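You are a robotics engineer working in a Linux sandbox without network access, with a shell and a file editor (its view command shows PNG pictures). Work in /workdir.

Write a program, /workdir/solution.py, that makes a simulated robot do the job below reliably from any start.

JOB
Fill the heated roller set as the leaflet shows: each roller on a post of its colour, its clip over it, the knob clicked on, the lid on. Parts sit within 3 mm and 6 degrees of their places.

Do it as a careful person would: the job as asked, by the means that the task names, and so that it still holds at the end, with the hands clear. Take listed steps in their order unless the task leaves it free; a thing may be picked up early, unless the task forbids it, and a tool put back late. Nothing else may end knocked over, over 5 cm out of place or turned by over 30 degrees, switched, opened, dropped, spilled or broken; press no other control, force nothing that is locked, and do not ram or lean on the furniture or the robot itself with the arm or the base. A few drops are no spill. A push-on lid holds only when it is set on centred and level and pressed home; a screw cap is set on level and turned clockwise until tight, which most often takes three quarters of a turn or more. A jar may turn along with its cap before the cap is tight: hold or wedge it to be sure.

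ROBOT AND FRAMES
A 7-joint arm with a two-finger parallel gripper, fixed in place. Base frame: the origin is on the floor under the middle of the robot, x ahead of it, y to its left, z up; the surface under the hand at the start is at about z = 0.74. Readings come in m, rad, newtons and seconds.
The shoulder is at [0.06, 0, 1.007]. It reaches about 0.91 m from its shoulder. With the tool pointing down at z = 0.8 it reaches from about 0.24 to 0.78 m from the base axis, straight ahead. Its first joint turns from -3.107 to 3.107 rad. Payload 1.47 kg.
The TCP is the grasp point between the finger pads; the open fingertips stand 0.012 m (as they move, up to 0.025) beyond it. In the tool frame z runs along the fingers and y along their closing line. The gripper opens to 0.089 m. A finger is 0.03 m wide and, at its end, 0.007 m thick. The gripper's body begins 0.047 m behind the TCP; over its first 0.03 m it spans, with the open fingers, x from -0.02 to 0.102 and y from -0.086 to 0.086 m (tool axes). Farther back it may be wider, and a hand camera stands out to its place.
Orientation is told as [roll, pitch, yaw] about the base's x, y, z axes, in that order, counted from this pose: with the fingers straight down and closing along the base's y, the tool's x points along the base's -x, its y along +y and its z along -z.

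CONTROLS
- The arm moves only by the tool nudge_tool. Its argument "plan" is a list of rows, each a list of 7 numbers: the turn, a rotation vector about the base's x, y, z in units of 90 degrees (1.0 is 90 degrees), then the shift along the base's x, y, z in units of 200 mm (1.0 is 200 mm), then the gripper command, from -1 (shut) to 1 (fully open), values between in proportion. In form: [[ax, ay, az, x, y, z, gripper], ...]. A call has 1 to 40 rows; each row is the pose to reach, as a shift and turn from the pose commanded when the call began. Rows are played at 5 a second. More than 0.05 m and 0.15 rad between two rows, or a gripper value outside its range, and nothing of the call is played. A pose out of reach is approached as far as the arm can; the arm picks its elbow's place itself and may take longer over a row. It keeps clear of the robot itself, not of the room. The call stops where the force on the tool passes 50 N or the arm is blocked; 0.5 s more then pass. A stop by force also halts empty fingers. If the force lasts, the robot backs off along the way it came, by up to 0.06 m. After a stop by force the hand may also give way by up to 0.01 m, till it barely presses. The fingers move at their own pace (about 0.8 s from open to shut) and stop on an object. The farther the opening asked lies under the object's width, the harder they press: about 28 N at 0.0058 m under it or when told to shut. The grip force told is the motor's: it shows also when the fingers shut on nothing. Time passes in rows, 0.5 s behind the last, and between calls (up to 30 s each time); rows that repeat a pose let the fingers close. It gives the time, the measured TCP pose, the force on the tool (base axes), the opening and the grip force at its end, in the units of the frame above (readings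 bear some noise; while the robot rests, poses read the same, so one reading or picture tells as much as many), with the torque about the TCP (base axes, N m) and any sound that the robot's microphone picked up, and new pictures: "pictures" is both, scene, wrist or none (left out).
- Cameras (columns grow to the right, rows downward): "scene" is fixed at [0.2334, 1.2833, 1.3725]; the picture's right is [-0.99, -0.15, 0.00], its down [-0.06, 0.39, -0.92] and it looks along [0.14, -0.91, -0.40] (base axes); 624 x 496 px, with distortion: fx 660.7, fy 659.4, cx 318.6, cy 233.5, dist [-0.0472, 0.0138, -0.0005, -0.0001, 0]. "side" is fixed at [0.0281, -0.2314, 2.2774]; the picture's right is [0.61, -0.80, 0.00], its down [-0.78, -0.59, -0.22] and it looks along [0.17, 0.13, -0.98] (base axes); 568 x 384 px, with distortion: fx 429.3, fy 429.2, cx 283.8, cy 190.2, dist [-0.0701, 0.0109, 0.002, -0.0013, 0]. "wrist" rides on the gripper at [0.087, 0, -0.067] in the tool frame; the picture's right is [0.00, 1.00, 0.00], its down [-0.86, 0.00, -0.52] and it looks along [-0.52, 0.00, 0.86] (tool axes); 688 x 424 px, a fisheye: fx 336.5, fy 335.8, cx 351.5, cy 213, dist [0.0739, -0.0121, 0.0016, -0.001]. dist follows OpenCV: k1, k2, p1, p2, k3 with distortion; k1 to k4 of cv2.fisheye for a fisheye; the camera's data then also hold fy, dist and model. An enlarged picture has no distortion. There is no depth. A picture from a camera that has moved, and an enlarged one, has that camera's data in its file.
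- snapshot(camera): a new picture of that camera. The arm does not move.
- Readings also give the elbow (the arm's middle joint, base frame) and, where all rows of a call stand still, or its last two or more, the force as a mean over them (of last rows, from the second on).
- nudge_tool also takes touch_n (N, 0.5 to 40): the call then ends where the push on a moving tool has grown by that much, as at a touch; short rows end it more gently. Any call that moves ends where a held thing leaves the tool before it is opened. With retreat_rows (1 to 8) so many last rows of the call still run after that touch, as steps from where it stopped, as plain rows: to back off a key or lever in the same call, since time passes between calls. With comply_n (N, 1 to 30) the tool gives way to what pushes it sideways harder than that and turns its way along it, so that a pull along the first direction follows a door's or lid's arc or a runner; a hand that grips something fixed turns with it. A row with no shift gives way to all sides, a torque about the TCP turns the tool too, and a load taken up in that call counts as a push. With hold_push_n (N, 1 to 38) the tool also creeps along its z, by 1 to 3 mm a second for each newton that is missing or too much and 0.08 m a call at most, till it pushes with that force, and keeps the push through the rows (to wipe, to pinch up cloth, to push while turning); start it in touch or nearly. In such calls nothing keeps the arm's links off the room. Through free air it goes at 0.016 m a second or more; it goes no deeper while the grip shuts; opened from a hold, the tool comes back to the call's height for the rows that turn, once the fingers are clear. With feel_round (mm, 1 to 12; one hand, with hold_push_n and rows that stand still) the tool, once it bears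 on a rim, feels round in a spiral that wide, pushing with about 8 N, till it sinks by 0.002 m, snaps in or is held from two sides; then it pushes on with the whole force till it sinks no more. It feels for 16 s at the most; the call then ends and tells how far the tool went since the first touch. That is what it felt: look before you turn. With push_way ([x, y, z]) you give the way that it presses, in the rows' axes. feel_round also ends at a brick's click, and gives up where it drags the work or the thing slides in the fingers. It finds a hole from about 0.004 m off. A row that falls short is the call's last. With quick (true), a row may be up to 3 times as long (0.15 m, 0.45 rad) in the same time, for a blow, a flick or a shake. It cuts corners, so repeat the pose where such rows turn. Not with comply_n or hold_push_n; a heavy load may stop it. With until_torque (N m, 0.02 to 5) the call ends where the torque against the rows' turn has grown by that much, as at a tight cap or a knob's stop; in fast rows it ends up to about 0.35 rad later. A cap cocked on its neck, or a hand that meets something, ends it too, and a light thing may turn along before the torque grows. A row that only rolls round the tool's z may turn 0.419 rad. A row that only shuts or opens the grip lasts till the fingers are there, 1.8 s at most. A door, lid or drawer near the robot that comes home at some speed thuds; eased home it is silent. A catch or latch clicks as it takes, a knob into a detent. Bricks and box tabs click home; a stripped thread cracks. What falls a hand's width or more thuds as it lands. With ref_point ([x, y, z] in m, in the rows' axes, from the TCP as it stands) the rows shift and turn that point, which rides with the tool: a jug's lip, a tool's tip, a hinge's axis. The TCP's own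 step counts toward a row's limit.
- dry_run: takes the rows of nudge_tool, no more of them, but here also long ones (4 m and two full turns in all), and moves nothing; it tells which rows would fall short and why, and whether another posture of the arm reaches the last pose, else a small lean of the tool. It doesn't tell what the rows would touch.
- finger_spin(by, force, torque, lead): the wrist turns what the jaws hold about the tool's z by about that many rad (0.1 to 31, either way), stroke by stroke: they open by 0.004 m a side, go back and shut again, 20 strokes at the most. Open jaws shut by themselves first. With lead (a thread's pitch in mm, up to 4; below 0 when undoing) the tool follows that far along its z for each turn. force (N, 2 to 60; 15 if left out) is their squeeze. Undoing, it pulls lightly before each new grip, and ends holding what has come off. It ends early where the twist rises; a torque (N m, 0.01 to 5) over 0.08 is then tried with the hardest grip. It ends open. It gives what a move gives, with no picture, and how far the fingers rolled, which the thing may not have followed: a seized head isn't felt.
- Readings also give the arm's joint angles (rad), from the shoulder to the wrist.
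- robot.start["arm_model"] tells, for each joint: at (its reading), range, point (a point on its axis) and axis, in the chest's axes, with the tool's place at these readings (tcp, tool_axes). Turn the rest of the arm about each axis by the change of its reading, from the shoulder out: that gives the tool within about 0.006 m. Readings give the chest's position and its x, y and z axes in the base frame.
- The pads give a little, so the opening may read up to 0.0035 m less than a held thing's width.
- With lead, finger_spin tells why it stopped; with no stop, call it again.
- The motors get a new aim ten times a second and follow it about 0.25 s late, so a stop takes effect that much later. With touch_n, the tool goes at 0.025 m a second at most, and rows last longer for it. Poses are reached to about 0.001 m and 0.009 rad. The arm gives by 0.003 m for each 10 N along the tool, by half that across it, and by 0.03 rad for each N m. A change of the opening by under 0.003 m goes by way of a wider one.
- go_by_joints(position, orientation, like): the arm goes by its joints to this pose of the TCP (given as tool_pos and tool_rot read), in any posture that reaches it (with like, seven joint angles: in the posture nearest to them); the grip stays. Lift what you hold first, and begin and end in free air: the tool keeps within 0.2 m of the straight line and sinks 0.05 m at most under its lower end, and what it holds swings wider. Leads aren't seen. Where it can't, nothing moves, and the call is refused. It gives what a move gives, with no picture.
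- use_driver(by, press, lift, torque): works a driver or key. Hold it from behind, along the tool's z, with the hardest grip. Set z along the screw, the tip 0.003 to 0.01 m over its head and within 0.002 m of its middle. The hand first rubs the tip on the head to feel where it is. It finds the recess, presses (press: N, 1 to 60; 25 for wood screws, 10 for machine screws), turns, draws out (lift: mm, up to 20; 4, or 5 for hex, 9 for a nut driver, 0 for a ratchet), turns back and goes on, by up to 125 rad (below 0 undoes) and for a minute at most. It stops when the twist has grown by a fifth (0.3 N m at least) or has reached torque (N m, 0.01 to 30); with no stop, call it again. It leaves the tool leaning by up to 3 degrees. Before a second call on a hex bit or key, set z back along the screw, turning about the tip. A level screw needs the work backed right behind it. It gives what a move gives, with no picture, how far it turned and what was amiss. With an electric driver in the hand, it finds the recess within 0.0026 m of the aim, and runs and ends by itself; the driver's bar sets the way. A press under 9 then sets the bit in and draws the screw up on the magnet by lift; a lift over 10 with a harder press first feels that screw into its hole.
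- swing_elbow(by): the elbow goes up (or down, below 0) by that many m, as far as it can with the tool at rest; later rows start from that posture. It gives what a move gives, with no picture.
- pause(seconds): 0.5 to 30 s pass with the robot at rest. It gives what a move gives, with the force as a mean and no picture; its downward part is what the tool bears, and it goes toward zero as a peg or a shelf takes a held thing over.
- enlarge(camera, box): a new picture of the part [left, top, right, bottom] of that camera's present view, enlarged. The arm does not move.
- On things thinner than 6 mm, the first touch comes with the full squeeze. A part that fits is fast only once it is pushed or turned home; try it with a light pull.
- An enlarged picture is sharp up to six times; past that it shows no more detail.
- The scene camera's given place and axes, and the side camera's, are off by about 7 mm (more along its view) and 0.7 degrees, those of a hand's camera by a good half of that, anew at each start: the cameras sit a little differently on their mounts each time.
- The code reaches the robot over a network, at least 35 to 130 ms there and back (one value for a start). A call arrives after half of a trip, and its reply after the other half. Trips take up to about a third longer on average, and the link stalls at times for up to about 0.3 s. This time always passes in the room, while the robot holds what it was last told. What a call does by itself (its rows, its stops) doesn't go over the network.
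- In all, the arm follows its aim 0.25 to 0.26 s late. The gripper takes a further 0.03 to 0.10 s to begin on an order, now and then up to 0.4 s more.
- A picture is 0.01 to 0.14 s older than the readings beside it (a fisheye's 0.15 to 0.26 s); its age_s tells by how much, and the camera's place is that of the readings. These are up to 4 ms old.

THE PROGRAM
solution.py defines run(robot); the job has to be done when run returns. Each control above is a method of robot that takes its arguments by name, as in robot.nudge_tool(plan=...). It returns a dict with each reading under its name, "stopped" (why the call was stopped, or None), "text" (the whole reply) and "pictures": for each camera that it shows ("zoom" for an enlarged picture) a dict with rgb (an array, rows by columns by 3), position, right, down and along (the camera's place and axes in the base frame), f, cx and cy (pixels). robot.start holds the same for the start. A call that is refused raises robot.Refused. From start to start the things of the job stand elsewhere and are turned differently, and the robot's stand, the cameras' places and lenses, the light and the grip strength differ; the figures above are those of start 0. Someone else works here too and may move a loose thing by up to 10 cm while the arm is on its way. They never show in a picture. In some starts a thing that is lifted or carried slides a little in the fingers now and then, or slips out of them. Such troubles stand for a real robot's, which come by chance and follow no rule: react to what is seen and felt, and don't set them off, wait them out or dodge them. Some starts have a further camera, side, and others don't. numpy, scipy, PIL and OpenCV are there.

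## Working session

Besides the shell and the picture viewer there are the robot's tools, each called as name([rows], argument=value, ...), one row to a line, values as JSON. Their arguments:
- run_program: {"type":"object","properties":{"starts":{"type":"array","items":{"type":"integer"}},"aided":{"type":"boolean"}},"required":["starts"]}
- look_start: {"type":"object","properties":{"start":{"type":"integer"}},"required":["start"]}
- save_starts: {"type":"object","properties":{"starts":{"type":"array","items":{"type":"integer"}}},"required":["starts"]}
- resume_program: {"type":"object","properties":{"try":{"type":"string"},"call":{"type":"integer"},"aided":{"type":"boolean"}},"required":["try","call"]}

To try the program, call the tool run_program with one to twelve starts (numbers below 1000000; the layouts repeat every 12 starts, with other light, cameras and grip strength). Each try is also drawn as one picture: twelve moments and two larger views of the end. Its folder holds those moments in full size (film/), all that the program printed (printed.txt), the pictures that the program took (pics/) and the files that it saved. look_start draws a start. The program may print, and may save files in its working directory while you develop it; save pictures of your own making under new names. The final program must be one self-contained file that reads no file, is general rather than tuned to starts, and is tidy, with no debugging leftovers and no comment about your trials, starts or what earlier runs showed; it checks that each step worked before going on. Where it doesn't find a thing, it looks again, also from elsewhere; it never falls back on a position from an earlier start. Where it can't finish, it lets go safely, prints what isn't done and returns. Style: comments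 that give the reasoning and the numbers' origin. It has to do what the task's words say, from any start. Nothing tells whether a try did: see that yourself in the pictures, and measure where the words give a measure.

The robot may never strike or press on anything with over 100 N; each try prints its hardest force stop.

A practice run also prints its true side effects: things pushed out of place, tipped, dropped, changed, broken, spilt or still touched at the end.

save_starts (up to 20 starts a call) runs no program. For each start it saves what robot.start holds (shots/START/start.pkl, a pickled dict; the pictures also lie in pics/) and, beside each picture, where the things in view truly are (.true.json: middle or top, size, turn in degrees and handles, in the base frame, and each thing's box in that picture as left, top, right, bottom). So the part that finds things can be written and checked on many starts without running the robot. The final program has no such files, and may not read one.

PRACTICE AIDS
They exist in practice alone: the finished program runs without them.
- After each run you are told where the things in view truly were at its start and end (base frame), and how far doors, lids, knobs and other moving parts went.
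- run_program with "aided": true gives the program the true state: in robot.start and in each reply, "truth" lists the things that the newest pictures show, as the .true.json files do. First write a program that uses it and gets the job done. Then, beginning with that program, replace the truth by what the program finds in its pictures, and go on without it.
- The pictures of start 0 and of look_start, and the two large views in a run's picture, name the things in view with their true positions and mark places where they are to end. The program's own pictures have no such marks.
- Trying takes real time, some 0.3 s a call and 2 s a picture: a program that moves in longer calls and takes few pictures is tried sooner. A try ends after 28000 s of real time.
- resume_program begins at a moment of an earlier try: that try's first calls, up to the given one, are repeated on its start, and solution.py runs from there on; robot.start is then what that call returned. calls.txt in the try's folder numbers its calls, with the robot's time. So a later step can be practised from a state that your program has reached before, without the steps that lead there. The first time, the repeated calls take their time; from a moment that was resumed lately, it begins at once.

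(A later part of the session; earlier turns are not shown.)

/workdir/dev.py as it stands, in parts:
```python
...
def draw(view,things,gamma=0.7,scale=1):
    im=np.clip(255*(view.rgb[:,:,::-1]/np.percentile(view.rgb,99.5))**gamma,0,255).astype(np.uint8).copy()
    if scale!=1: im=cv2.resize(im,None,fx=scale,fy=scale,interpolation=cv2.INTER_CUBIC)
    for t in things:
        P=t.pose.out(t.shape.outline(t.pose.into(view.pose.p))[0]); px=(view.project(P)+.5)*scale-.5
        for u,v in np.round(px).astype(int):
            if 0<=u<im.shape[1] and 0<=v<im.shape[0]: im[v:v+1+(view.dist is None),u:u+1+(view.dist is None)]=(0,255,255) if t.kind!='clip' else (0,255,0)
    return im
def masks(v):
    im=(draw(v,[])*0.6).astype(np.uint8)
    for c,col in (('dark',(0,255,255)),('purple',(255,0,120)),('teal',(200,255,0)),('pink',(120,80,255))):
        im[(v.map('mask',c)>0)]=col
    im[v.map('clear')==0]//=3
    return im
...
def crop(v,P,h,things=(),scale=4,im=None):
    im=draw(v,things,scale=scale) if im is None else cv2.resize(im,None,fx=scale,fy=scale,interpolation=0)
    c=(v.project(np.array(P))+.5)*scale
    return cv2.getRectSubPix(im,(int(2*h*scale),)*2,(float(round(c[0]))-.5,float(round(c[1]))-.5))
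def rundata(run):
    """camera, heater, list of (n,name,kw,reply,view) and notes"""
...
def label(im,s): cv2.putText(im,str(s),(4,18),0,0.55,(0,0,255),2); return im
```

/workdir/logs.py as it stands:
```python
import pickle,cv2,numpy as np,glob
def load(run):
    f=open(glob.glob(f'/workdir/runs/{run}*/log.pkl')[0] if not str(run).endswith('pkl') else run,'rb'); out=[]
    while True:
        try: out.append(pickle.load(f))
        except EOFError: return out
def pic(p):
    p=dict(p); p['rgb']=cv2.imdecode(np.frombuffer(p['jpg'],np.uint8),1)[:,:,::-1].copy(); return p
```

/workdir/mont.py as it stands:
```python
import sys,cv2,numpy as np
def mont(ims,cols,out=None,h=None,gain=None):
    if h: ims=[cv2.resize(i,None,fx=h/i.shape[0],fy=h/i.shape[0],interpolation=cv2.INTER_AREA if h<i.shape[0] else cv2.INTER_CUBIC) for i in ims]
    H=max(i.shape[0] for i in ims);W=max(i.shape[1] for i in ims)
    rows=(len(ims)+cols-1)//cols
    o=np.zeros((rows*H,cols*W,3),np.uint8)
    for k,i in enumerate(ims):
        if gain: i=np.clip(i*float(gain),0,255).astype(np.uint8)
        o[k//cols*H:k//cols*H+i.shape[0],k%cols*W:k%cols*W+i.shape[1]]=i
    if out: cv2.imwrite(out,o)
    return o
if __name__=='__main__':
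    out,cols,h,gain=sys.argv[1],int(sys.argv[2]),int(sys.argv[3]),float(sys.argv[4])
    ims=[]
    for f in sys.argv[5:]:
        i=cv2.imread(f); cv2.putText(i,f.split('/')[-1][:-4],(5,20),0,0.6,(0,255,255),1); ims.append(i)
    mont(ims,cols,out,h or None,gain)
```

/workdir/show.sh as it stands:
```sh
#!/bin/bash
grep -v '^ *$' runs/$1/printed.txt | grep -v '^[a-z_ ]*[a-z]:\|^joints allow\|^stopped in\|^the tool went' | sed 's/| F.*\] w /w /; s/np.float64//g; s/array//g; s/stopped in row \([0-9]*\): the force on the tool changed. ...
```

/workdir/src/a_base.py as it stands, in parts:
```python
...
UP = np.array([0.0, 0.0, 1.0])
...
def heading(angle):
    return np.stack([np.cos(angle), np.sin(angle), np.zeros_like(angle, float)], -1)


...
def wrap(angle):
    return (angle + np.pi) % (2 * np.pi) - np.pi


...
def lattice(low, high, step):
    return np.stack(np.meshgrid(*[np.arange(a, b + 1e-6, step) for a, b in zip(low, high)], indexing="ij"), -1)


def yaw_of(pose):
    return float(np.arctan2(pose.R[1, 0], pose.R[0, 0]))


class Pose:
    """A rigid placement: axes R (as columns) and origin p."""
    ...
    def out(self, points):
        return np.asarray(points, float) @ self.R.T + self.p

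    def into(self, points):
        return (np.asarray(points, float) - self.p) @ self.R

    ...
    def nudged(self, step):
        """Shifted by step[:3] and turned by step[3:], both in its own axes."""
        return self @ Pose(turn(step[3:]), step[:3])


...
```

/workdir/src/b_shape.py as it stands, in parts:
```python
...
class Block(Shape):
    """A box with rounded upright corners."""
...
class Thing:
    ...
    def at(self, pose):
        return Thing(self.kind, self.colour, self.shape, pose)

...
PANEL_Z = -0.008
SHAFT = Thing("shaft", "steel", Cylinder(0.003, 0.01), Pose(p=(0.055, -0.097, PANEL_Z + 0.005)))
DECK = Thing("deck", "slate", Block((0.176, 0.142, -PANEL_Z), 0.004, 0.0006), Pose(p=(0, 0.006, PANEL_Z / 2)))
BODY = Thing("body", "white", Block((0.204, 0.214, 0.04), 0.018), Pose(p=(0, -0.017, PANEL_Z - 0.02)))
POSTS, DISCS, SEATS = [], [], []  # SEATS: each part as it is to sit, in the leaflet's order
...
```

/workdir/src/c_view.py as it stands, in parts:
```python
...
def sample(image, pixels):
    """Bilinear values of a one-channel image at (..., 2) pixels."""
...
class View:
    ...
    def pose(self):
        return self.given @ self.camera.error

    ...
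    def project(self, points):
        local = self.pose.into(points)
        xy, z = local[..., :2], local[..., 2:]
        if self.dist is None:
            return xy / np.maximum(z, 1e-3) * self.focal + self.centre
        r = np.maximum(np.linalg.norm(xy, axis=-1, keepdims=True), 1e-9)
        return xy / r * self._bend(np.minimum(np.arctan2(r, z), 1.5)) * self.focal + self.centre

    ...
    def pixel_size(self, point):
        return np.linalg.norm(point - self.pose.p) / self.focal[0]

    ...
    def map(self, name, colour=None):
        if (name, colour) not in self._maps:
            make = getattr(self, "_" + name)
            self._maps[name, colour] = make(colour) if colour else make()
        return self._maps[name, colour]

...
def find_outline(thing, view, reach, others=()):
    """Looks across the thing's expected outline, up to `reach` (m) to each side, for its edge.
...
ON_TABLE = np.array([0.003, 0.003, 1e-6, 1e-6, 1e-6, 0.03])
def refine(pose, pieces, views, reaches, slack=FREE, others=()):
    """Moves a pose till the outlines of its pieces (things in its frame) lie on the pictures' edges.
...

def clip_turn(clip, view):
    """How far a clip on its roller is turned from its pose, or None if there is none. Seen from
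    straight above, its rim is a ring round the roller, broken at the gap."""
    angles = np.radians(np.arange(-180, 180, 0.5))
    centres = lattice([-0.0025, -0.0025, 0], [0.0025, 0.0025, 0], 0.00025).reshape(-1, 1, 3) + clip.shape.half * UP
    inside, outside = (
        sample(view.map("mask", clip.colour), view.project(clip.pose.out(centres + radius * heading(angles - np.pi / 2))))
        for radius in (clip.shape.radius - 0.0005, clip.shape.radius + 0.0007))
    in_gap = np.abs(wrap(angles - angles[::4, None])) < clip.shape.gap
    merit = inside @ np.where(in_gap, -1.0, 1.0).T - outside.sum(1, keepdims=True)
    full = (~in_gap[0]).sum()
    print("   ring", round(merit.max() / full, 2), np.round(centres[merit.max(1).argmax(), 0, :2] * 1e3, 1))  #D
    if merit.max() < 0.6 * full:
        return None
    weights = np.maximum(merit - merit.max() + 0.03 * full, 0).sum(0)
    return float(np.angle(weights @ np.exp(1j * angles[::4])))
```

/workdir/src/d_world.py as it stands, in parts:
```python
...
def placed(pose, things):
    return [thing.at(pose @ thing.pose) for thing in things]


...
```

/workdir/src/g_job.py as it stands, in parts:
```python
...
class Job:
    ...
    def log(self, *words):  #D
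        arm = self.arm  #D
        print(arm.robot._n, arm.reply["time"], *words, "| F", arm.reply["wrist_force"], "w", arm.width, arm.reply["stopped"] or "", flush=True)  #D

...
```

run_program(starts=[0,5], aided=true)

```text
start 0: the program ran to its end; ended at 1592 s after 1168 calls; force stops 0; side effects: none; picture: runs/012_start0/film.png
truly, at the start (base frame, m): roller heater middle [0.393, -0.057, 0.79], turned 65.0 degrees; small heated roller middle [0.314, 0.38, 0.779], turned -59.0 degrees; small roller clip middle [0.251, -0.304, 0.768], turned 120.0 degrees; small heated roller middle [0.413, 0.221, 0.779], turned -169.0 degrees; small roller clip middle [0.368, -0.4, 0.776], turned -19.0 degrees; small heated roller middle [0.306, 0.184, 0.779], turned 97.0 degrees; small roller clip middle [0.647, -0.186, 0.752], turned -30.0 degrees; medium heated roller middle [0.71, 0.309, 0.771], turned -179.0 degrees; medium roller clip middle [0.447, -0.399, 0.776], turned -48.0 degrees; medium heated roller middle [0.274, 0.079, 0.754], turned -35.0 degrees; medium roller clip middle [0.458, -0.594, 0.768], turned -84.0 degrees; medium heated roller middle [0.482, 0.237, 0.779], turned 17.0 degrees; medium roller clip middle [0.347, -0.53, 0.768], turned -176.0 degrees; large heated roller middle [0.613, 0.28, 0.779], turned 70.0 degrees; large roller clip middle [0.458, 0.475, 0.768], turned -28.0 degrees; large heated roller middle [0.541, 0.451, 0.757], turned 179.0 degrees
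truly, at the end (base frame, m): roller heater middle [0.393, -0.057, 0.79], turned 65.0 degrees; small heated roller middle [0.314, 0.38, 0.779], turned -59.0 degrees; small roller clip middle [0.251, -0.304, 0.768], turned 120.0 degrees; small heated roller middle [0.413, 0.221, 0.779], turned -169.0 degrees; small roller clip middle [0.368, -0.4, 0.776], turned -19.0 degrees; small heated roller middle [0.306, 0.184, 0.779], turned 97.0 degrees; small roller clip middle [0.647, -0.186, 0.752], turned -30.0 degrees; medium heated roller middle [0.71, 0.309, 0.771], turned -179.0 degrees; medium roller clip middle [0.447, -0.399, 0.776], turned -48.0 degrees; medium heated roller middle [0.274, 0.079, 0.754], turned -35.0 degrees; medium roller clip middle [0.458, -0.594, 0.768], turned -84.0 degrees; medium heated roller middle [0.482, 0.237, 0.779], turned 17.0 degrees; medium roller clip middle [0.347, -0.53, 0.768], turned -176.0 degrees; large heated roller middle [0.306, -0.083, 0.819], turned 77.0 degrees; large roller clip middle [0.353, 0.027, 0.816], turned 65.0 degrees; large heated roller middle [0.356, 0.026, 0.819], turned 30.0 degrees

start 5: the program ran to its end; ended at 1903 s after 1431 calls; force stops 0; side effects: none; picture: runs/012_start5/film.png
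truly, at the start (base frame, m): roller heater middle [0.411, 0.283, 0.79], turned -131.0 degrees; small heated roller middle [0.16, 0.517, 0.779], turned 35.0 degrees; small roller clip middle [0.663, -0.105, 0.776], turned 15.0 degrees; small heated roller middle [0.003, 0.465, 0.771], turned -130.0 degrees; small roller clip middle [0.535, 0.214, 0.752], turned 25.0 degrees; small heated roller middle [0.281, 0.622, 0.779], turned -169.0 degrees; small roller clip middle [0.577, 0.019, 0.776], turned 48.0 degrees; medium heated roller middle [0.078, 0.53, 0.779], turned -3.0 degrees; medium roller clip middle [0.699, -0.177, 0.768], turned -98.0 degrees; medium heated roller middle [0.242, 0.377, 0.779], turned -134.0 degrees; medium roller clip middle [0.661, 0.247, 0.776], turned 22.0 degrees; medium heated roller middle [0.159, 0.396, 0.779], turned -33.0 degrees; medium roller clip middle [0.611, 0.09, 0.776], turned 21.0 degrees; large heated roller middle [0.069, 0.388, 0.757], turned -39.0 degrees; large roller clip middle [0.207, 0.767, 0.768], turned 144.0 degrees; large heated roller middle [0.228, 0.496, 0.779], turned 179.0 degrees
truly, at the end (base frame, m): roller heater middle [0.41, 0.281, 0.79], turned -130.0 degrees; small heated roller middle [0.389, 0.3, 0.819], turned 18.0 degrees; small roller clip middle [0.391, 0.299, 0.816], turned -130.0 degrees; small heated roller middle [0.427, 0.345, 0.819], turned 166.0 degrees; small roller clip middle [0.429, 0.344, 0.816], turned 47.0 degrees; small heated roller middle [0.35, 0.253, 0.819], turned -166.0 degrees; small roller clip middle [0.353, 0.25, 0.816], turned -130.0 degrees; medium heated roller middle [0.384, 0.225, 0.819], turned -11.0 degrees; medium roller clip middle [0.424, 0.27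, 0.816], turned -130.0 degrees; medium heated roller middle [0.423, 0.271, 0.819], turned -173.0 degrees; medium roller clip middle [0.464, 0.316, 0.816], turned -128.0 degrees; medium heated roller middle [0.461, 0.317, 0.819], turned -50.0 degrees; medium roller clip middle [0.386, 0.223, 0.816], turned -129.0 degrees; large heated roller middle [0.5, 0.284, 0.819], turned -51.0 degrees; large roller clip middle [0.426, 0.19, 0.816], turned -130.0 degrees; large heated roller middle [0.423, 0.192, 0.819], turned -39.0 degrees
```

```bash
cd /workdir && cat > ev.sh <<'E'
#!/bin/bash
# main events of a run
./show.sh $1 ${2:-110} | grep -E "PICK|DROP|SEARCH|AGAIN|STRAIGHT|ANYHOW|NO GRASP|inspected.*False|felt|anew|Stopped|done|Error|lid seen|gone|real" | sed 's/ w 0.*//'
E
chmod +x ev.sh; ./show.sh 012_start0 120 | grep -v saw | sed -n 30,75p; ./ev.sh 012_start5 | awk '{$2="";print}' | uniq -f1 -c | cut -c5-100 | head -90 | tail -70
```

```text
107 184.8 landing ((1.36), (0.06), ([0.355, 0.026, 0.819])) w 0.0191 
107 184.8 via [ 0.74 -0.11 -0.01  2.02 -0.07  1.36  2.14] w 0.0191 
108 185.8 DROPPED [0.534 0.432 0.92 ] thud w 0.0001 the held thing left the tool; the commanded pose is now the measured
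109 187.0 SEARCH [0.5341 0.4318 0.9201] w 0.0419 
122 201.4 PICK purple roller [0.53  0.339 0.765] tilt 89 hand 29 cost 2.31 0.052 w 0.0886 
127 211.8 look [-0.  -0.9  1. ] [-0.4  0.  -0.3] 0.9 w 0.0516 
128 214.3 down [ 1.2 -0.4  0.7] w 0.0516 
129 216.0 shut [ 1.2 -0.3  0.7] 0.036 w 0.0351 
130 217.7 landing ((1.42), (0.06), ([0.355, 0.026, 0.819])) w 0.0351 
   heater [ 0.04 -0.66] 0.0 0.97
135 224.1 in hand [ 1.3 -0.1 -0.1] [ 0.2 -0.9  0.3] 0.91 w 0.0351 
136 229.2 lowered [0.9 0.3 1. ]  w 0.0351 TOUCH
   heater [ 0.23 -0.34] 0.4 0.88
   covered 1.0
143 237.2 inspected purple roller 0.06 0.0 w 0.0891 
143 237.2 PICK purple clip [0.371 0.498 0.77 ] tilt 0 hand 0 cost 1.01 0.058 w 0.0891 
149 247.6 look [ 1.3 -0.6 -1.4] [ 0.  -0.   0.2] 0.78 w 0.058 
150 250.2 down [ 1.4  0.4 -0.4] w 0.058 
151 251.8 shut [ 1.2  0.3 -0.4] 0.0416 w 0.0413 
152 253.4 landing ((2.05), (0.0), ([ 0.33 , -0.029,  0.816])) w 0.0413 
   heater [0.18 0.11] -0.1 1.0
157 257.7 in hand [ 4.  -0.3  0.1] [0.1 4.7 0.5] 0.98 w 0.0413 
157 257.7 landing ((2.09), (0.0), ([ 0.33 , -0.029,  0.816])) w 0.0413 
   heater [0.01 0.26] 0.1 1.0
161 260.2 in hand [ 0.5  0.2 -0.3] [0.  0.1 0.3] 0.98 w 0.0413 
162 265.2 lowered [-0.6  1.3  0.3]  w 0.0413 
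   heater [-0.64  0.45] -0.9 0.88
   ring 0.43 [-1.   1.7]
   heater [ 0.55 -0.5 ] 0.9 0.98
   ring 0.5 [-0.5  2.2]
173 283.7 inspected purple clip 0.0 False w 0.0888 
173 283.7 PICK purple clip [0.298 0.258 0.778] tilt 0 hand 0 cost 1.13 0.058 w 0.0888 
179 296.3 look [ 0.1 -0.1 -1.9] [ 0.   0.  -3.8] 0.82 w 0.0581 
180 298.8 down [-0.1 -1.3 -1.5] w 0.0581 
181 300.5 shut [-0.1 -1.4 -1.5] 0.0416 w 0.041 
182 302.1 landing ((2.15), (-0.06), ([ 0.306, -0.083,  0.816])) w 0.041 
   heater [0.22 0.45] -0.2 0.99
187 306.6 in hand [-0.7  0.1  0.9] [-0.1  0.8 -1.6] 0.93 w 0.041 
188 311.8 lowered [-0.7  0.3  0.2]  w 0.041 TOUCH
   heater [-0.49  0.35] -1.1 0.8
   ring 0.79 [-0.5  1. ]
195 321.5 inspected purple clip -0.06 -0.7 w 0.089 
195 321.5 PICK purple clip [0.454 0.473 0.769] tilt 0 hand 0 cost 1.25 0.058 w 0.089 
201 333.6 look [ 1.1 -0.9 -0.6] [ 0.   0.  -0.2] 0.82 w 0.0577 
202 336.1 down [ 1.2 -0.2  0.5] w 0.0577 
203 338.1 shut [0.1 0.7 0.2] 0.0416 w 0.0415 
  1 57  PICK purple roller [0.229 0.495 0.78 ] tilt 0 hand 0 cost 0.25 0.052
  1 65  DROPPED [0.229 0.496 0.949]
  1 66  SEARCH [0.2293 0.4961 0.9487]
  1 79  PICK purple roller [0.17 0.589 0.779] tilt 0 hand 0 cost 0.27 0.052
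  1 99  PICK purple roller [0.069 0.386 0.76 ] tilt 82 hand 52 cost 1.99 0.052
  1 104  SEARCH [0.06891308 0.38598997 0.75985915]
  1 119  PICK purple roller [0.07 0.387 0.757] tilt 88 hand 28 cost 2.21 0.052
  1 141  PICK purple roller [0.282 0.541 0.765] tilt 90 hand 30 cost 2.2 0.052
  1 163  PICK purple clip [0.24 0.22 0.77] tilt 0 hand 0 cost 0.97 0.058
  1 177  felt [ 0.7 -0.3 1.1]
  1 184  PICK purple clip [0.135 0.315 0.77 ] tilt 0 hand 0 cost 1.22 0.058
  1 205  PICK purple clip [0.209 0.768 0.769] tilt 0 hand 30 cost 2.99 0.058
  1 211  anew 0.46 0.47 [ 1. 1.4 -0.5]
  1 228  PICK teal roller [0.243 0.377 0.781] tilt 0 hand 0 cost 0.25 0.046
  1 248  PICK teal roller [0.16 0.396 0.78 ] tilt 0 hand 0 cost 0.36 0.046
  1 273  PICK teal roller [0.078 0.53 0.78 ] tilt 0 hand 0 cost 0.38 0.046
  1 294  PICK teal clip [ 0.697 -0.176 0.77 ] tilt 0 hand 0 cost 1.06 0.052
  1 314  PICK teal clip [0.663 0.245 0.777] tilt 0 hand 0 cost 1.19 0.052
  1 335  PICK teal clip [0.613 0.088 0.778] tilt 0 hand 0 cost 2.32 0.044
  1 349  felt [-2.4 -0.4 -1.8]
  1 356  PICK pink roller [0.16 0.517 0.78 ] tilt 0 hand 0 cost 0.25 0.04
  1 376  PICK pink roller [0.004 0.465 0.773] tilt 0 hand 0 cost 0.37 0.04
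  1 396  PICK pink roller [0.282 0.622 0.78 ] tilt 0 hand 0 cost 0.38 0.04
  1 416  PICK pink clip [ 0.664 -0.107 0.777] tilt 0 hand 0 cost 1.07 0.046
  1 437  PICK pink clip [0.579 0.017 0.779] tilt 0 hand 0 cost 1.18 0.046
  1 458  PICK pink clip [0.534 0.213 0.757] tilt 90 hand 30 cost 3.78 0.046
  2 513  inspected pink clip 0.06 False
  1 519  SEARCH None
  1 568  inspected pink clip 0.06 False
  1 568  SEARCH None
  1 617  inspected pink clip 0.06 False
  1 617  SEARCH None
  1 666  inspected pink clip 0.06 False
  1 666  SEARCH None
  1 714  inspected pink clip 0.06 False
  1 714  SEARCH None
  1 763  inspected pink clip 0.06 False
  1 763  SEARCH None
  1 812  inspected pink clip 0.06 False
  1 812  SEARCH None
  1 860  inspected pink clip 0.06 False
  1 860  SEARCH None
  1 908  inspected pink clip 0.06 False
  1 908  SEARCH None
  1 956  inspected pink clip 0.06 False
  1 956  SEARCH None
  1 1004  inspected pink clip 0.06 False
  1 1004  SEARCH None
  1 1052  inspected pink clip 0.06 False
  1 1052  SEARCH None
  1 1100  inspected pink clip 0.06 False
  1 1100  SEARCH None
  1 1148  inspected pink clip 0.06 False
  1 1148  SEARCH None
  1 1197  inspected pink clip 0.06 False
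  1 1197  SEARCH None
  1 1245  inspected pink clip 0.06 False
  1 1245  SEARCH None
  1 1293  inspected pink clip 0.06 False
  1 1293  SEARCH None
  1 1342  inspected pink clip 0.06 False
  1 1342  SEARCH None
  1 1390  inspected pink clip 0.06 False
  1 1390  SEARCH None
  1 Stopped:  pink clip couldn't be put on
  1 Not  pink clip (1), knob (1), lid (1)
  1 real 
```

```bash
cd /workdir && export OMP_NUM_THREADS=1 OPENBLAS_NUM_THREADS=1; cat > u13.py <<'E'
from dev import *
import io,contextlib
def downs(run):
    L,cam,H,V,N=rundata(run); out=[]
    for n,k,r,i in N:
        if k=='down': out.append((n,Pose(r[0],r[1]),SEATS[r[2]],[SEATS[j] for j in r[3]],V[i-1]))
    return out
if __name__=='__main__':
  ims=[]
  for run,ns in (('012_start0',(169,173,195)),('012_start5',(500,507,513))):
    D=[d for d in downs(run) if d[2].kind=='clip']
    for n0 in ns:
        n,H,seat,fl,v=min(D,key=lambda d:abs(d[0]-n0)); c=seat.at(H@seat.pose); top=c.pose.out(c.shape.half*UP)
        print(n,v.rgb.shape,v.pixel_size(top),end=''); clip_turn(c,v)
        h=0.027/v.pixel_size(top)
        ims.append(np.vstack([label(cv2.resize(crop(v,top,h,scale=2),(260,260)),n),cv2.resize(crop(v,top,h,scale=2,im=masks(v)),(260,260))]))
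  cv2.imwrite('v/a.png',np.hstack(ims))
E
python u13.py
```

```text
169 (688, 688, 3) 0.00028479148638741597   ring 0.42 [-1.   1.7]
173 (688, 688, 3) 0.0002742030132279585   ring 0.49 [-0.5  2.2]
195 (688, 688, 3) 0.0002314527497461259   ring 0.73 [-0.5  1. ]
501 (688, 688, 3) 0.0003360715245269129   ring 0.67 [-1.3  0.2]
507 (688, 688, 3) 0.0003418662125967416   ring 0.65 [-1.3  1. ]
513 (688, 688, 3) 0.0003444899341889774   ring 0.38 [1.  2.5]
```

View /workdir/v/a.png

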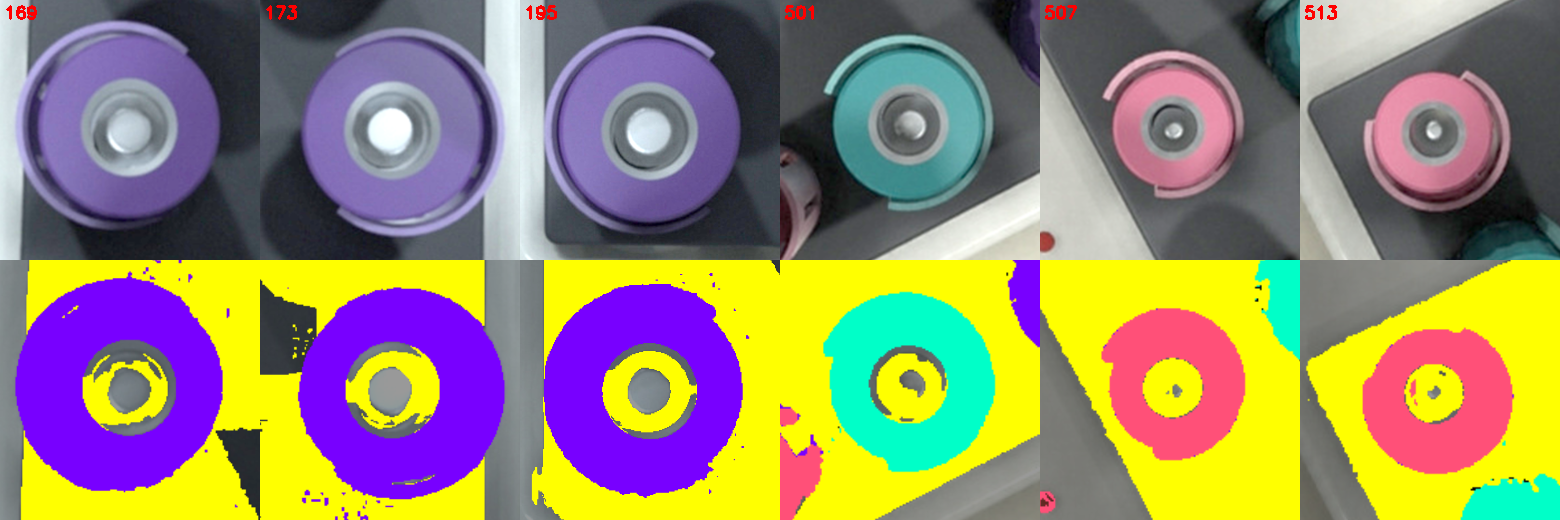

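```bash
cd /workdir && export OMP_NUM_THREADS=1 OPENBLAS_NUM_THREADS=1; cat > u14.py <<'E'
from u13 import *
D=downs('012_start5'); v=D[-1][4]
print(json.dumps(v.truth[:3])); print([t['name'] for t in v.truth]); 
L=logs.load('runs/012_start5/log.pkl')
print(collections.Counter(t['name'] for l in L if l[1]!='note' for t in (l[3].get('truth') or [])))
E
python u14.py
```

```text
[{"name": "roller heater", "centre": [0.41, 0.281, 0.79], "size": [0.204, 0.214, 0.101], "yaw": -130.0, "tilt": 0, "foot_top_z": [0.74, 0.841]}, {"name": "small heated roller", "centre": [0.389, 0.3, 0.819], "size": [0.024, 0.024, 0.062], "yaw": 18.0, "tilt": 0, "foot_top_z": [0.788, 0.85]}, {"name": "small roller clip", "centre": [0.391, 0.299, 0.816], "size": [0.029, 0.024, 0.056], "yaw": -130.0, "tilt": 0, "foot_top_z": [0.788, 0.844]}]
['roller heater', 'small heated roller', 'small roller clip', 'small heated roller', 'small roller clip', 'small heated roller', 'small roller clip', 'medium heated roller', 'medium roller clip', 'medium heated roller', 'medium roller clip', 'medium heated roller', 'medium roller clip', 'large heated roller', 'large roller clip', 'large heated roller']
Counter({'small heated roller': 4284, 'small roller clip': 4284, 'medium heated roller': 4284, 'medium roller clip': 4284, 'large heated roller': 2856, 'roller heater': 1428, 'large roller clip': 1428})
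```

```bash
cd /workdir && export OMP_NUM_THREADS=1 OPENBLAS_NUM_THREADS=1; python - <<'E'
p='src/c_view.py'; s=open(p).read()
a=s.index("def clip_turn")
s=s[:a]+'''def locate_on_roller(clip, view):
    """Where a clip on its roller really is, or None if there is none. Seen from straight above, its
    rim is a ring that is broken at the gap. The camera blurs colour too much for so thin a ring, so
    its edges are found by brightness."""
    light, rim = np.log(view.map("grey") + 12), clip.pose.nudged([*clip.shape.half * UP, 0, 0, 0])

    def edge(points, outward):
        inside, outside = (view.project(rim.out(points + step * outward)) for step in (-0.0004, 0.0004))
        contrast = np.abs(sample(light, inside) - sample(light, outside))
        return contrast / (contrast + 0.2) * sample(view.map("mask", clip.colour), inside)

    turns = np.radians(np.arange(-180, 180, 0.5))
    ring = heading(turns - np.pi / 2)
    centres = lattice([-0.0045, -0.0045, 0], [0.0045, 0.0045, 0], 0.00015).reshape(-1, 1, 3)
    centre = centres[edge(centres + clip.shape.radius * ring[::6], ring[::6]).sum(1).argmax(), 0]
    outer = edge(centre + clip.shape.radius * ring, ring)
    in_gap = np.abs(wrap(turns - turns[:, None])) < clip.shape.gap
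    merit = -2 * in_gap @ outer / in_gap[0].sum()
    for side, inset in itertools.product((1, -1), (0.0005, 0.001)):
        tip = heading(turns - np.pi / 2 + side * clip.shape.gap)
        merit += edge(centre + (clip.shape.radius - inset) * tip, side * np.cross(tip, UP)) / 2
    best = ndimage.gaussian_filter1d(merit, 3, mode="wrap").argmax()
    print("   ring", np.round(np.percentile(outer[~in_gap[best]], [25, 40, 50]), 2), np.round(centre[:2] * 1e3, 1), np.degrees(turns[best]))  #D
    if np.percentile(outer[~in_gap[best]], 40) < 0.3:
        return None
    return clip.at(clip.pose.nudged([*centre, 0, 0, turns[best]]))
'''
open(p,'w').write(s)
E
cat > u14.py <<'E'
from u13 import *
for run in sys.argv[1:]:
  seen=collections.Counter()
  for n,H,seat,fl,v in downs(run):
    if seat.colour=='dark': continue
    cs=[s for s in SEATS if s.kind=='clip' and (s.pose.p[:2]==seat.pose.p[:2]).all()][0]; c=cs.at(H@cs.pose)
    seen[seat]+=1
    if seen[seat]>4: continue
    f=io.StringIO()
    with contextlib.redirect_stdout(f): r=locate_on_roller(c,v)
    tr=[t for t in v.truth or [] if 'clip' in t['name'] and np.linalg.norm(t['centre']-c.pose.p)<0.01]
    tt=[(c.pose.into(t['centre'])[:2]*1e3-[0,c.shape.radius*178.6],round((t['yaw']-np.degrees(yaw_of(H))+90)%180-90,1),t['tilt']) for t in tr]
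    print(n,seat,seat.pose.p[0],r is not None,f.getvalue().strip(),*(tt[0] if tt else ()))
E
python u14.py 012_start0 012_start5
```

```text
77 purple roller 0.0 False ring [0. 0. 0.] [ 2.5 -1.8] 120.50000000000001
98 purple roller -0.06 False ring [0.  0.  0.1] [-0.3  2.2] 135.0
143 purple roller 0.06 False ring [0.  0.  0.2] [0.1 3.4] 107.5
169 purple clip 0.0 True ring [0.63 0.68 0.69] [0.4 2.8] -154.5
173 purple clip 0.0 True ring [0.44 0.61 0.63] [0.7 2.7] -0.5
195 purple clip -0.06 True ring [0.58 0.7  0.72] [-0.5  0.9] -1.0
216 purple clip 0.06 True ring [0.52 0.57 0.58] [-0.  -0.2] 0.0 [ 0.25 -1.18] -0.6 0
220 purple clip 0.0 True ring [0.5  0.64 0.65] [0.7 2.7] -1.0
224 purple clip 0.0 True ring [0.61 0.69 0.7 ] [0.4 2.7] -150.0
99 purple roller 0.0 False ring [0. 0. 0.] [ 2.5 -3. ] -35.5
141 purple roller -0.06 False ring [0. 0. 0.] [-0.3 -3.3] -91.5
163 purple roller 0.06 False ring [0. 0. 0.] [ 0.1 -2.3] -58.5
184 purple clip -0.06 True ring [0.66 0.69 0.7 ] [-0.6  0.9] -1.5000000000000002
205 purple clip 0.0 True ring [0.63 0.67 0.68] [-1.4 -0.9] 0.0
228 purple clip 0.06 True ring [0.58 0.66 0.68] [0.1 0.1] 0.0 [ 1.26 -0.5 ] 0.4 0
248 teal roller 0.0 False ring [0. 0. 0.] [ 1.  -2.8] 106.0
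273 teal roller -0.06 False ring [0. 0. 0.] [-0.3 -3.3] 67.5
294 teal roller 0.06 False ring [0. 0. 0.] [ 1.2 -2.1] 125.5
314 teal clip 0.0 True ring [0.7  0.73 0.73] [-0.  -0.9] 0.0 [ 0.19 -1.97] -0.5 0
335 teal clip -0.06 True ring [0.66 0.7  0.72] [-1.5  0.7] 1.0 [-1.14 -0.2 ] 0.2 0
356 teal clip 0.06 True ring [0.68 0.73 0.74] [-1.1 -0. ] 1.5000000000000002 [-0.04 -1.3 ] 1.2 0
376 pink roller 0.0 False ring [0. 0. 0.] [ 1.5 -2.3] -42.0
396 pink roller -0.06 False ring [0. 0. 0.] [ 3.1 -0.3] -17.0
416 pink roller 0.06 False ring [0. 0. 0.] [ 1.3 -1.2] -26.0
437 pink clip 0.0 True ring [0.71 0.74 0.76] [-1.8  0.6] -0.5 [-1.56 -0.48] -0.0 0
458 pink clip 0.06 True ring [0.6  0.65 0.66] [-0.2  3.1] -3.0000000000000004 [-0.13  1.48] -0.1 0
480 pink clip -0.06 True ring [0.65 0.69 0.72] [0.1 1. ] -3.0000000000000004 [ 0.44 -0.24] -3.1 180
483 pink clip -0.06 True ring [0.56 0.62 0.73] [-0.2  1. ] -2.5 [ 0.31 -0.52] -3.1 180
486 purple clip -0.06 True ring [0.57 0.66 0.68] [-0.5 -0.9] -1.0
489 purple clip 0.0 True ring [0.65 0.71 0.73] [-0.2 -0.9] 0.5
492 purple clip 0.06 True ring [0.43 0.51 0.57] [-1.7  1.2] 3.0000000000000004 [-0.95 -1.36] -0.1 0
495 teal clip -0.06 True ring [0.64 0.69 0.72] [-0.9  0.3] 1.5000000000000002 [-0.57 -1.43] 1.9 0
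498 teal clip 0.0 True ring [0.65 0.71 0.72] [-0.3 -0.6] 0.5 [ 0.35 -2.44] -0.1 0
501 teal clip 0.06 True ring [0.66 0.71 0.72] [-1.5 -0. ] 1.0 [-0.48 -1.39] 0.9 0
504 pink clip -0.06 True ring [0.58 0.66 0.73] [-0.2  1. ] -3.0000000000000004 [ 0.6  -0.42] -3.1 180
507 pink clip 0.0 True ring [0.62 0.71 0.74] [-0.9  0.9] 0.0 [-0.85 -0.6 ] -0.1 0
510 pink clip 0.06 True ring [0.66 0.68 0.7 ] [-0.5  3.1] 2.5 [-0.12  1.58] -0.0 0
513 pink clip 0.06 True ring [0.63 0.66 0.68] [-0.3  3.1] -98.5 [0.07 1.74] -0.1 0
516 pink clip 0.06 True ring [0.68 0.73 0.75] [-0.5  3. ] -5.5 [0.02 1.69] -0.1 0
```

```bash
cd /workdir && export OMP_NUM_THREADS=1 OPENBLAS_NUM_THREADS=1; cat > u15.py <<'E'
from u13 import *
ims=[]
for a in sys.argv[1:]:
    run,ns=a.split(':'); D=[d for d in downs(run) if d[2].kind=='clip']
    for n0 in map(int,ns.split(',')):
        n,H,seat,fl,v=min(D,key=lambda d:abs(d[0]-n0)); c=seat.at(H@seat.pose)
        g=lattice([-0.026,-0.026,0.028],[0.026,0.026,0.028],0.00013)[:,:,0].transpose(1,0,2)[::-1]
        px=v.project(c.pose.out(g)).astype(np.float32); im=cv2.remap(draw(v,[]),px[...,0],px[...,1],cv2.INTER_CUBIC)
        r=locate_on_roller(c,v); P=lambda p:(int(round(200+p[0]/0.00013)),int(round(200-p[1]/0.00013)))
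        if r:
            for p in c.pose.into(r.pose.out(np.r_[c.shape.arc*c.shape.radius,heading(np.array([1,-1])*c.shape.gap-np.pi/2)*c.shape.inner])): cv2.circle(im,P(p),1,(0,255,0))
        cv2.drawMarker(im,(200,200),(0,0,255),0,10); ims.append(label(im,n))
while len(ims)%4: ims.append(ims[0]*0)
cv2.imwrite('v/a.png',np.vstack([np.hstack(ims[i:i+4]) for i in range(0,len(ims),4)]))
E
python u15.py 012_start0:169 012_start5:498,492,513
```

```text
   ring [0.63 0.68 0.69] [0.4 2.8] -154.5
   ring [0.65 0.71 0.72] [-0.3 -0.6] 0.5
   ring [0.43 0.51 0.57] [-1.7  1.2] 3.0000000000000004
   ring [0.63 0.66 0.68] [-0.3  3.1] -98.5
```

View /workdir/v/a.png

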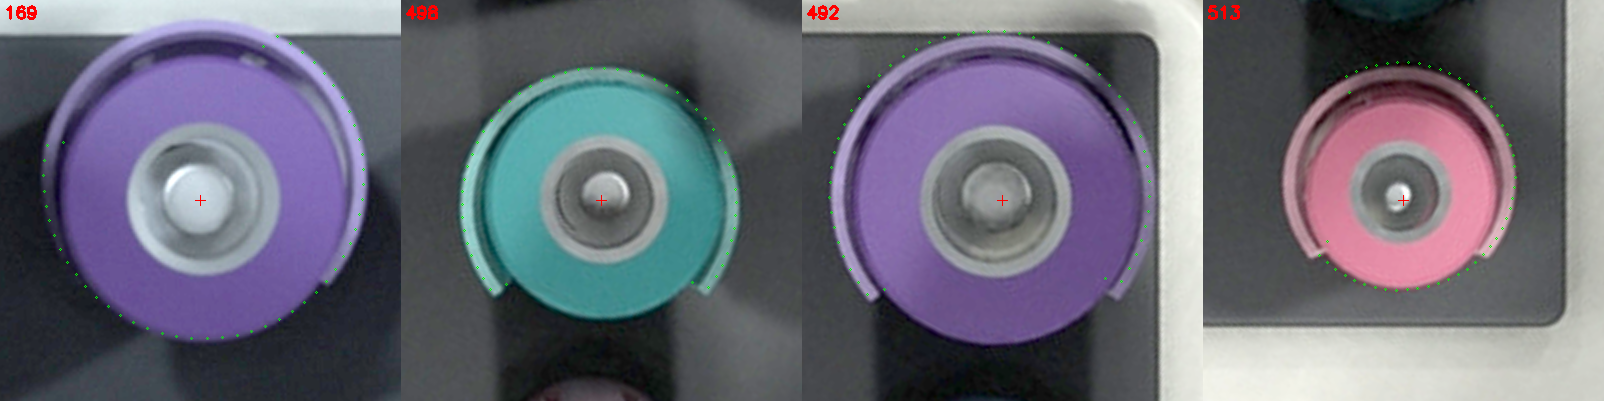

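```bash
cd /workdir && export OMP_NUM_THREADS=1 OPENBLAS_NUM_THREADS=1; cat > u16.py <<'E'
from u13 import *
def sides(H,v,fl):
    oth=placed(H,POSTS+fl)
    p,pl,c=find_outline(DECK.at(H@DECK.pose),v,0.002,oth); e=-((p-v.pose.p)*pl).sum(1)*1e3; l=H.into(p)-DECK.pose.p
    return ' '.join(f'{nm} {np.median(e[m]):5.2f}({m.sum():3d})' if m.any() else f'{nm}   -       ' for nm,m in (('+x',l[:,0]>0.0865),('-x',l[:,0]<-0.0865),('+y',l[:,1]>0.0695),('-y',l[:,1]<-0.0695)))
for run in sys.argv[1:]:
  D=downs(run)
  for n,H,seat,fl,v in D[:3]+D[5:26:3]:
    fl=fl+[seat]; cov=[tuple(s.pose.p[:2]) for s in fl]; ds=[d for d in DISCS if tuple(d.pose.p[:2]) not in cov]
    H2,s=refine(H,ds,[v],(0.002,0.001),ON_TABLE,placed(H,POSTS+fl)) if ds else (H,0)
    print(n,len(ds),H.into(H2.p)[:2]*1e3,round(s,2),sides(H2,v,fl),(H.into(v.pose.p)*1e3).round(),round(np.degrees(wrap(yaw_of(v.tool)-yaw_of(H)))),(H.p[:2]*1e3).round(1))
E
python u16.py 012_start0 012_start5
```

```text
77 8 [-0.02  0.02] 1.0 +x  0.33( 46) -x  0.49( 42) +y  0.67( 51) -y  0.26( 43) [  5.  44. 245.] 157 [376.9 -49.8]
98 7 [-0.02  0.03] 0.99 +x  0.18( 21) -x  0.68( 34) +y  0.71( 54) -y  0.31( 45) [-51.  53. 244.] -135 [376.5 -49.7]
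143 6 [0.01 0.01] 1.0 +x  0.87( 46) -x  0.49( 21) +y  0.80( 57) -y  0.42( 37) [ 66.  57. 244.] -112 [376.9 -49.6]
195 6 [-0.    0.01] 1.0 +x   -        -x   -        +y  0.80( 41) -y  0.41( 43) [-67.  56. 245.] 0 [376.4 -50. ]
224 6 [0.01 0.02] 1.0 +x  0.47( 26) -x   -        +y  0.74( 39) -y  0.37( 38) [ -8.  56. 244.] -2 [376.2 -49.9]
319 6 [0.   0.07] 1.0 +x  0.42( 28) -x  0.40( 31) +y  0.66( 34) -y  0.27( 36) [ -8.  50. 244.] 49 [376.7 -50.2]
374 6 [-0.03  0.  ] 1.0 +x  0.51( 31) -x  0.61( 27) +y  0.85( 33) -y  0.42( 44) [  9.  49. 245.] -158 [376.7 -49.4]
472 6 [-0.    0.07] 1.0 +x  0.46( 28) -x   -        +y  0.74( 24) -y  0.34( 32) [ -8.  54. 244.] 20 [376.6 -50.1]
526 6 [0.   0.08] 1.0 +x  0.31( 31) -x  0.48( 31) +y  0.61( 28) -y  0.28( 43) [  3.  42. 244.] 139 [376.7 -49.8]
622 6 [0.02 0.07] 1.0 +x  0.41( 28) -x  0.44( 26) +y  0.65( 35) -y  0.24( 36) [ -8.  52. 244.] 36 [376.5 -50.2]
99 8 [-0.02  0.01] 1.0 +x  0.45( 46) -x  0.56( 45) +y  0.78( 48) -y  0.45( 41) [  1.  55. 256.] 67 [425.2 271.8]
141 7 [-0.02  0.04] 1.0 +x  0.37( 32) -x  0.69( 46) +y   -        -y  0.35( 46) [-60.  47. 256.] -90 [425.6 272. ]
163 6 [0.03 0.04] 1.0 +x  0.63( 46) -x  0.15( 15) +y  0.55( 16) -y  0.37( 38) [ 57.  47. 256.] -135 [425.5 271.8]
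228 6 [0.03 0.08] 1.0 +x  0.68( 18) -x  0.11( 24) +y  0.53(  4) -y  0.33( 46) [ 61.  47. 256.] -88 [425.5 271.8]
294 3 [-0.39  0.31] 1.0 +x  0.68( 46) -x  0.25( 17) +y   -        -y  0.60( 57) [ 61.  -3. 256.] -89 [425.  271.8]
356 3 [-0.33  0.26] 1.0 +x  0.71( 40) -x  0.43( 16) +y  0.49( 16) -y  0.59( 54) [ 55.   4. 256.] 90 [423.3 270. ]
416 0 [0. 0.] 0 +x  0.00( 45) -x  1.20( 10) +y  1.29(  9) -y -0.00( 55) [ 59. -40. 257.] 68 [422.4 270. ]
480 0 [0. 0.] 0 +x  0.83( 10) -x  0.01( 18) +y  1.14( 11) -y  0.00( 57) [-58. -40. 256.] 60 [423.5 271. ]
489 0 [0. 0.] 0 +x  0.48( 12) -x  0.20( 13) +y  0.07( 15) -y  0.52( 22) [ -4.  53. 257.] 151 [424.  270.1]
498 0 [0. 0.] 0 +x  0.97( 13) -x  0.01( 14) +y  1.09( 18) -y  0.00( 25) [ -5.   1. 256.] 152 [423.7 270.7]
```

```bash
cd /workdir && export OMP_NUM_THREADS=1 OPENBLAS_NUM_THREADS=1; python - <<'E'
p='src/b_shape.py'; s=open(p).read()
s=s.replace("Block((0.176, 0.142, -PANEL_Z), 0.004, 0.0006), Pose(p=(0, 0.006, PANEL_Z / 2))","Block((0.177, 0.143, -PANEL_Z), 0.004, 0.0006), Pose(p=(0, 0.0062, PANEL_Z / 2))")
open(p,'w').write(s)
p='src/c_view.py'; s=open(p).read()
a=s.index("    light, rim = ")
s=s[:a]+'''    shape, rim = clip.shape, clip.pose.nudged([*clip.shape.half * UP, 0, 0, 0])

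    def edge(points, outward):
        """Near 1 where the ring ends at these points with something darker beyond, -1 if lighter."""
        inside, outside = (view.project(rim.out(points + step * outward)) for step in (-0.0005, 0.0005))
        contrast = np.log((sample(view.map("grey"), inside) + 12) / (sample(view.map("grey"), outside) + 12))
        return contrast / (np.abs(contrast) + 0.2) * sample(view.map("mask", clip.colour), inside)

    angles = np.radians(np.arange(-180, 180, 4))
    ring, in_wall = heading(angles - np.pi / 2), np.abs(wrap(angles - angles[:, None])) > shape.gap
    centres = lattice([-0.0045, -0.0045, 0], [0.0045, 0.0045, 0], 0.00015).reshape(-1, 1, 3)
    outer, inner = np.abs(edge(centres + shape.radius * ring, ring)), edge(centres + shape.inner * ring, -ring)
    best, way = np.unravel_index(((outer + inner) @ in_wall).argmax(), outer.shape)
    turns = angles[way] + np.radians(np.arange(-25, 25, 0.25))
    merit = np.zeros(len(turns))
    for side, inset in itertools.product((1, -1), (0.0004, 0.0008, 0.0012)):
        tip = heading(turns - np.pi / 2 + side * shape.gap)
        merit += np.abs(edge(centres[best] + (shape.radius - inset) * tip, side * np.cross(tip, UP)))
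    weights = np.maximum(merit - 0.75 * merit.max(), 0) + 1e-9
    print("   ring", np.round(np.median(outer[best, in_wall[way]]), 2), np.round(centres[best, 0, :2] * 1e3, 1), round(np.degrees(weights @ turns / weights.sum()), 1))  #D
    if np.median(outer[best, in_wall[way]]) < 0.42:
        return None
    return clip.at(clip.pose.nudged([*centres[best, 0], 0, 0, weights @ turns / weights.sum()]))
'''
open(p,'w').write(s)
p='u14.py'; s=open(p).read()
s=s.replace("    cs=[s for","    H=refine(H,[DECK],[v],(0.002,0.001),ON_TABLE,placed(H,POSTS+fl+[seat]))[0]\n    cs=[s for").replace("print(n,seat,","print(n,str(seat)[:8],")
open(p,'w').write(s)
E
python u14.py 012_start0 012_start5
```

```text
77 purple r 0.0 False ring 0.0 [ 3.4 -0.6] -6.0
98 purple r -0.06 False ring 0.0 [-0.3  2.7] -86.4
143 purple r 0.06 False ring 0.0 [-3.3  1.2] -20.9
169 purple c 0.0 True ring 0.74 [0.9 3. ] -45.7
173 purple c 0.0 True ring 0.69 [1.3 3. ] -58.1
195 purple c -0.06 True ring 0.65 [0.3 1.2] -3.2
216 purple c 0.06 True ring 0.55 [ 0.3 -0. ] -69.2 [ 0.04 -1.17] -0.5 0
220 purple c 0.0 True ring 0.66 [1.3 3. ] -65.4
224 purple c 0.0 True ring 0.74 [0.9 2.8] -50.1
99 purple r 0.0 False ring 0.0 [ 2.2 -3.3] -45.1
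141 purple r -0.06 False ring 0.0 [-0.8  1.8] 125.3
163 purple r 0.06 False ring 0.0 [-0.3  3.1] -112.3
184 purple c -0.06 True ring 0.71 [-0.3  1.3] -1.5
205 purple c 0.0 True ring 0.56 [-0.9  0.3] 1.7
228 purple c 0.06 True ring 0.63 [-0.2  0.7] 0.5 [ 0.93 -0.47] 0.5 0
248 teal rol 0.0 False ring 0.0 [ 1.3 -2.7] -38.9
273 teal rol -0.06 False ring 0.0 [ 2.2 -2.7] 106.2
294 teal rol 0.06 False ring 0.0 [ 2.1 -1.4] 146.5
314 teal cli 0.0 True ring 0.73 [-0.  -0.2] 0.9 [ 0.26 -1.67] -0.5 0
335 teal cli -0.06 True ring 0.68 [-1.1  1. ] 0.1 [-1.12 -0.44] 0.5 0
356 teal cli 0.06 True ring 0.73 [-0.8 -0. ] 0.2 [ 0.12 -1.58] 0.9 0
376 pink rol 0.0 False ring 0.0 [ 1.9 -2. ] -39.7
396 pink rol -0.06 False ring 0.0 [ 2.7 -1.8] -38.2
416 pink rol 0.06 False ring 0.0 [ 1.6 -2.1] -32.8
437 pink cli 0.0 True ring 0.7 [-0.9  0.9] -0.7 [-1.05 -0.78] -0.0 0
458 pink cli 0.06 True ring 0.71 [0.3 2.8] -24.3 [0.39 1.17] -0.1 0
480 pink cli -0.06 True ring 0.71 [-0.  1.] -3.7 [-0.04 -0.55] -3.1 180
483 pink cli -0.06 True ring 0.67 [-1.4  1.2] 0.9 [-0.2  -0.83] -3.1 180
486 purple c -0.06 True ring 0.61 [-0.8  0.4] -0.9
489 purple c 0.0 True ring 0.76 [-0.9 -0.5] 0.8
492 purple c 0.06 True ring 0.64 [-0.6  0.9] -5.2 [-0.44 -1.68] -0.1 0
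495 teal cli -0.06 True ring 0.74 [-1.4  0.3] 2.2 [-1.09 -1.78] 1.9 0
498 teal cli 0.0 True ring 0.74 [-0.8 -0.6] 1.0 [-0.16 -2.79] -0.1 0
501 teal cli 0.06 True ring 0.69 [-1.4  0.1] 59.7 [ 0.02 -1.7 ] 0.9 0
504 pink cli -0.06 True ring 0.65 [-0.2  1.3] -4.3 [ 0.08 -0.73] -3.1 180
507 pink cli 0.0 True ring 0.7 [-1.5  1. ] 4.5 [-1.34 -0.92] -0.1 0
510 pink cli 0.06 True ring 0.72 [0.3 2.8] -20.3 [0.39 1.27] -0.0 0
513 pink cli 0.06 True ring 0.77 [-0.3  2.8] 30.4 [0.61 1.44] -0.1 0
516 pink cli 0.06 True ring 0.77 [0.3 2.7] -28.4 [0.47 1.39] -0.1 0
```

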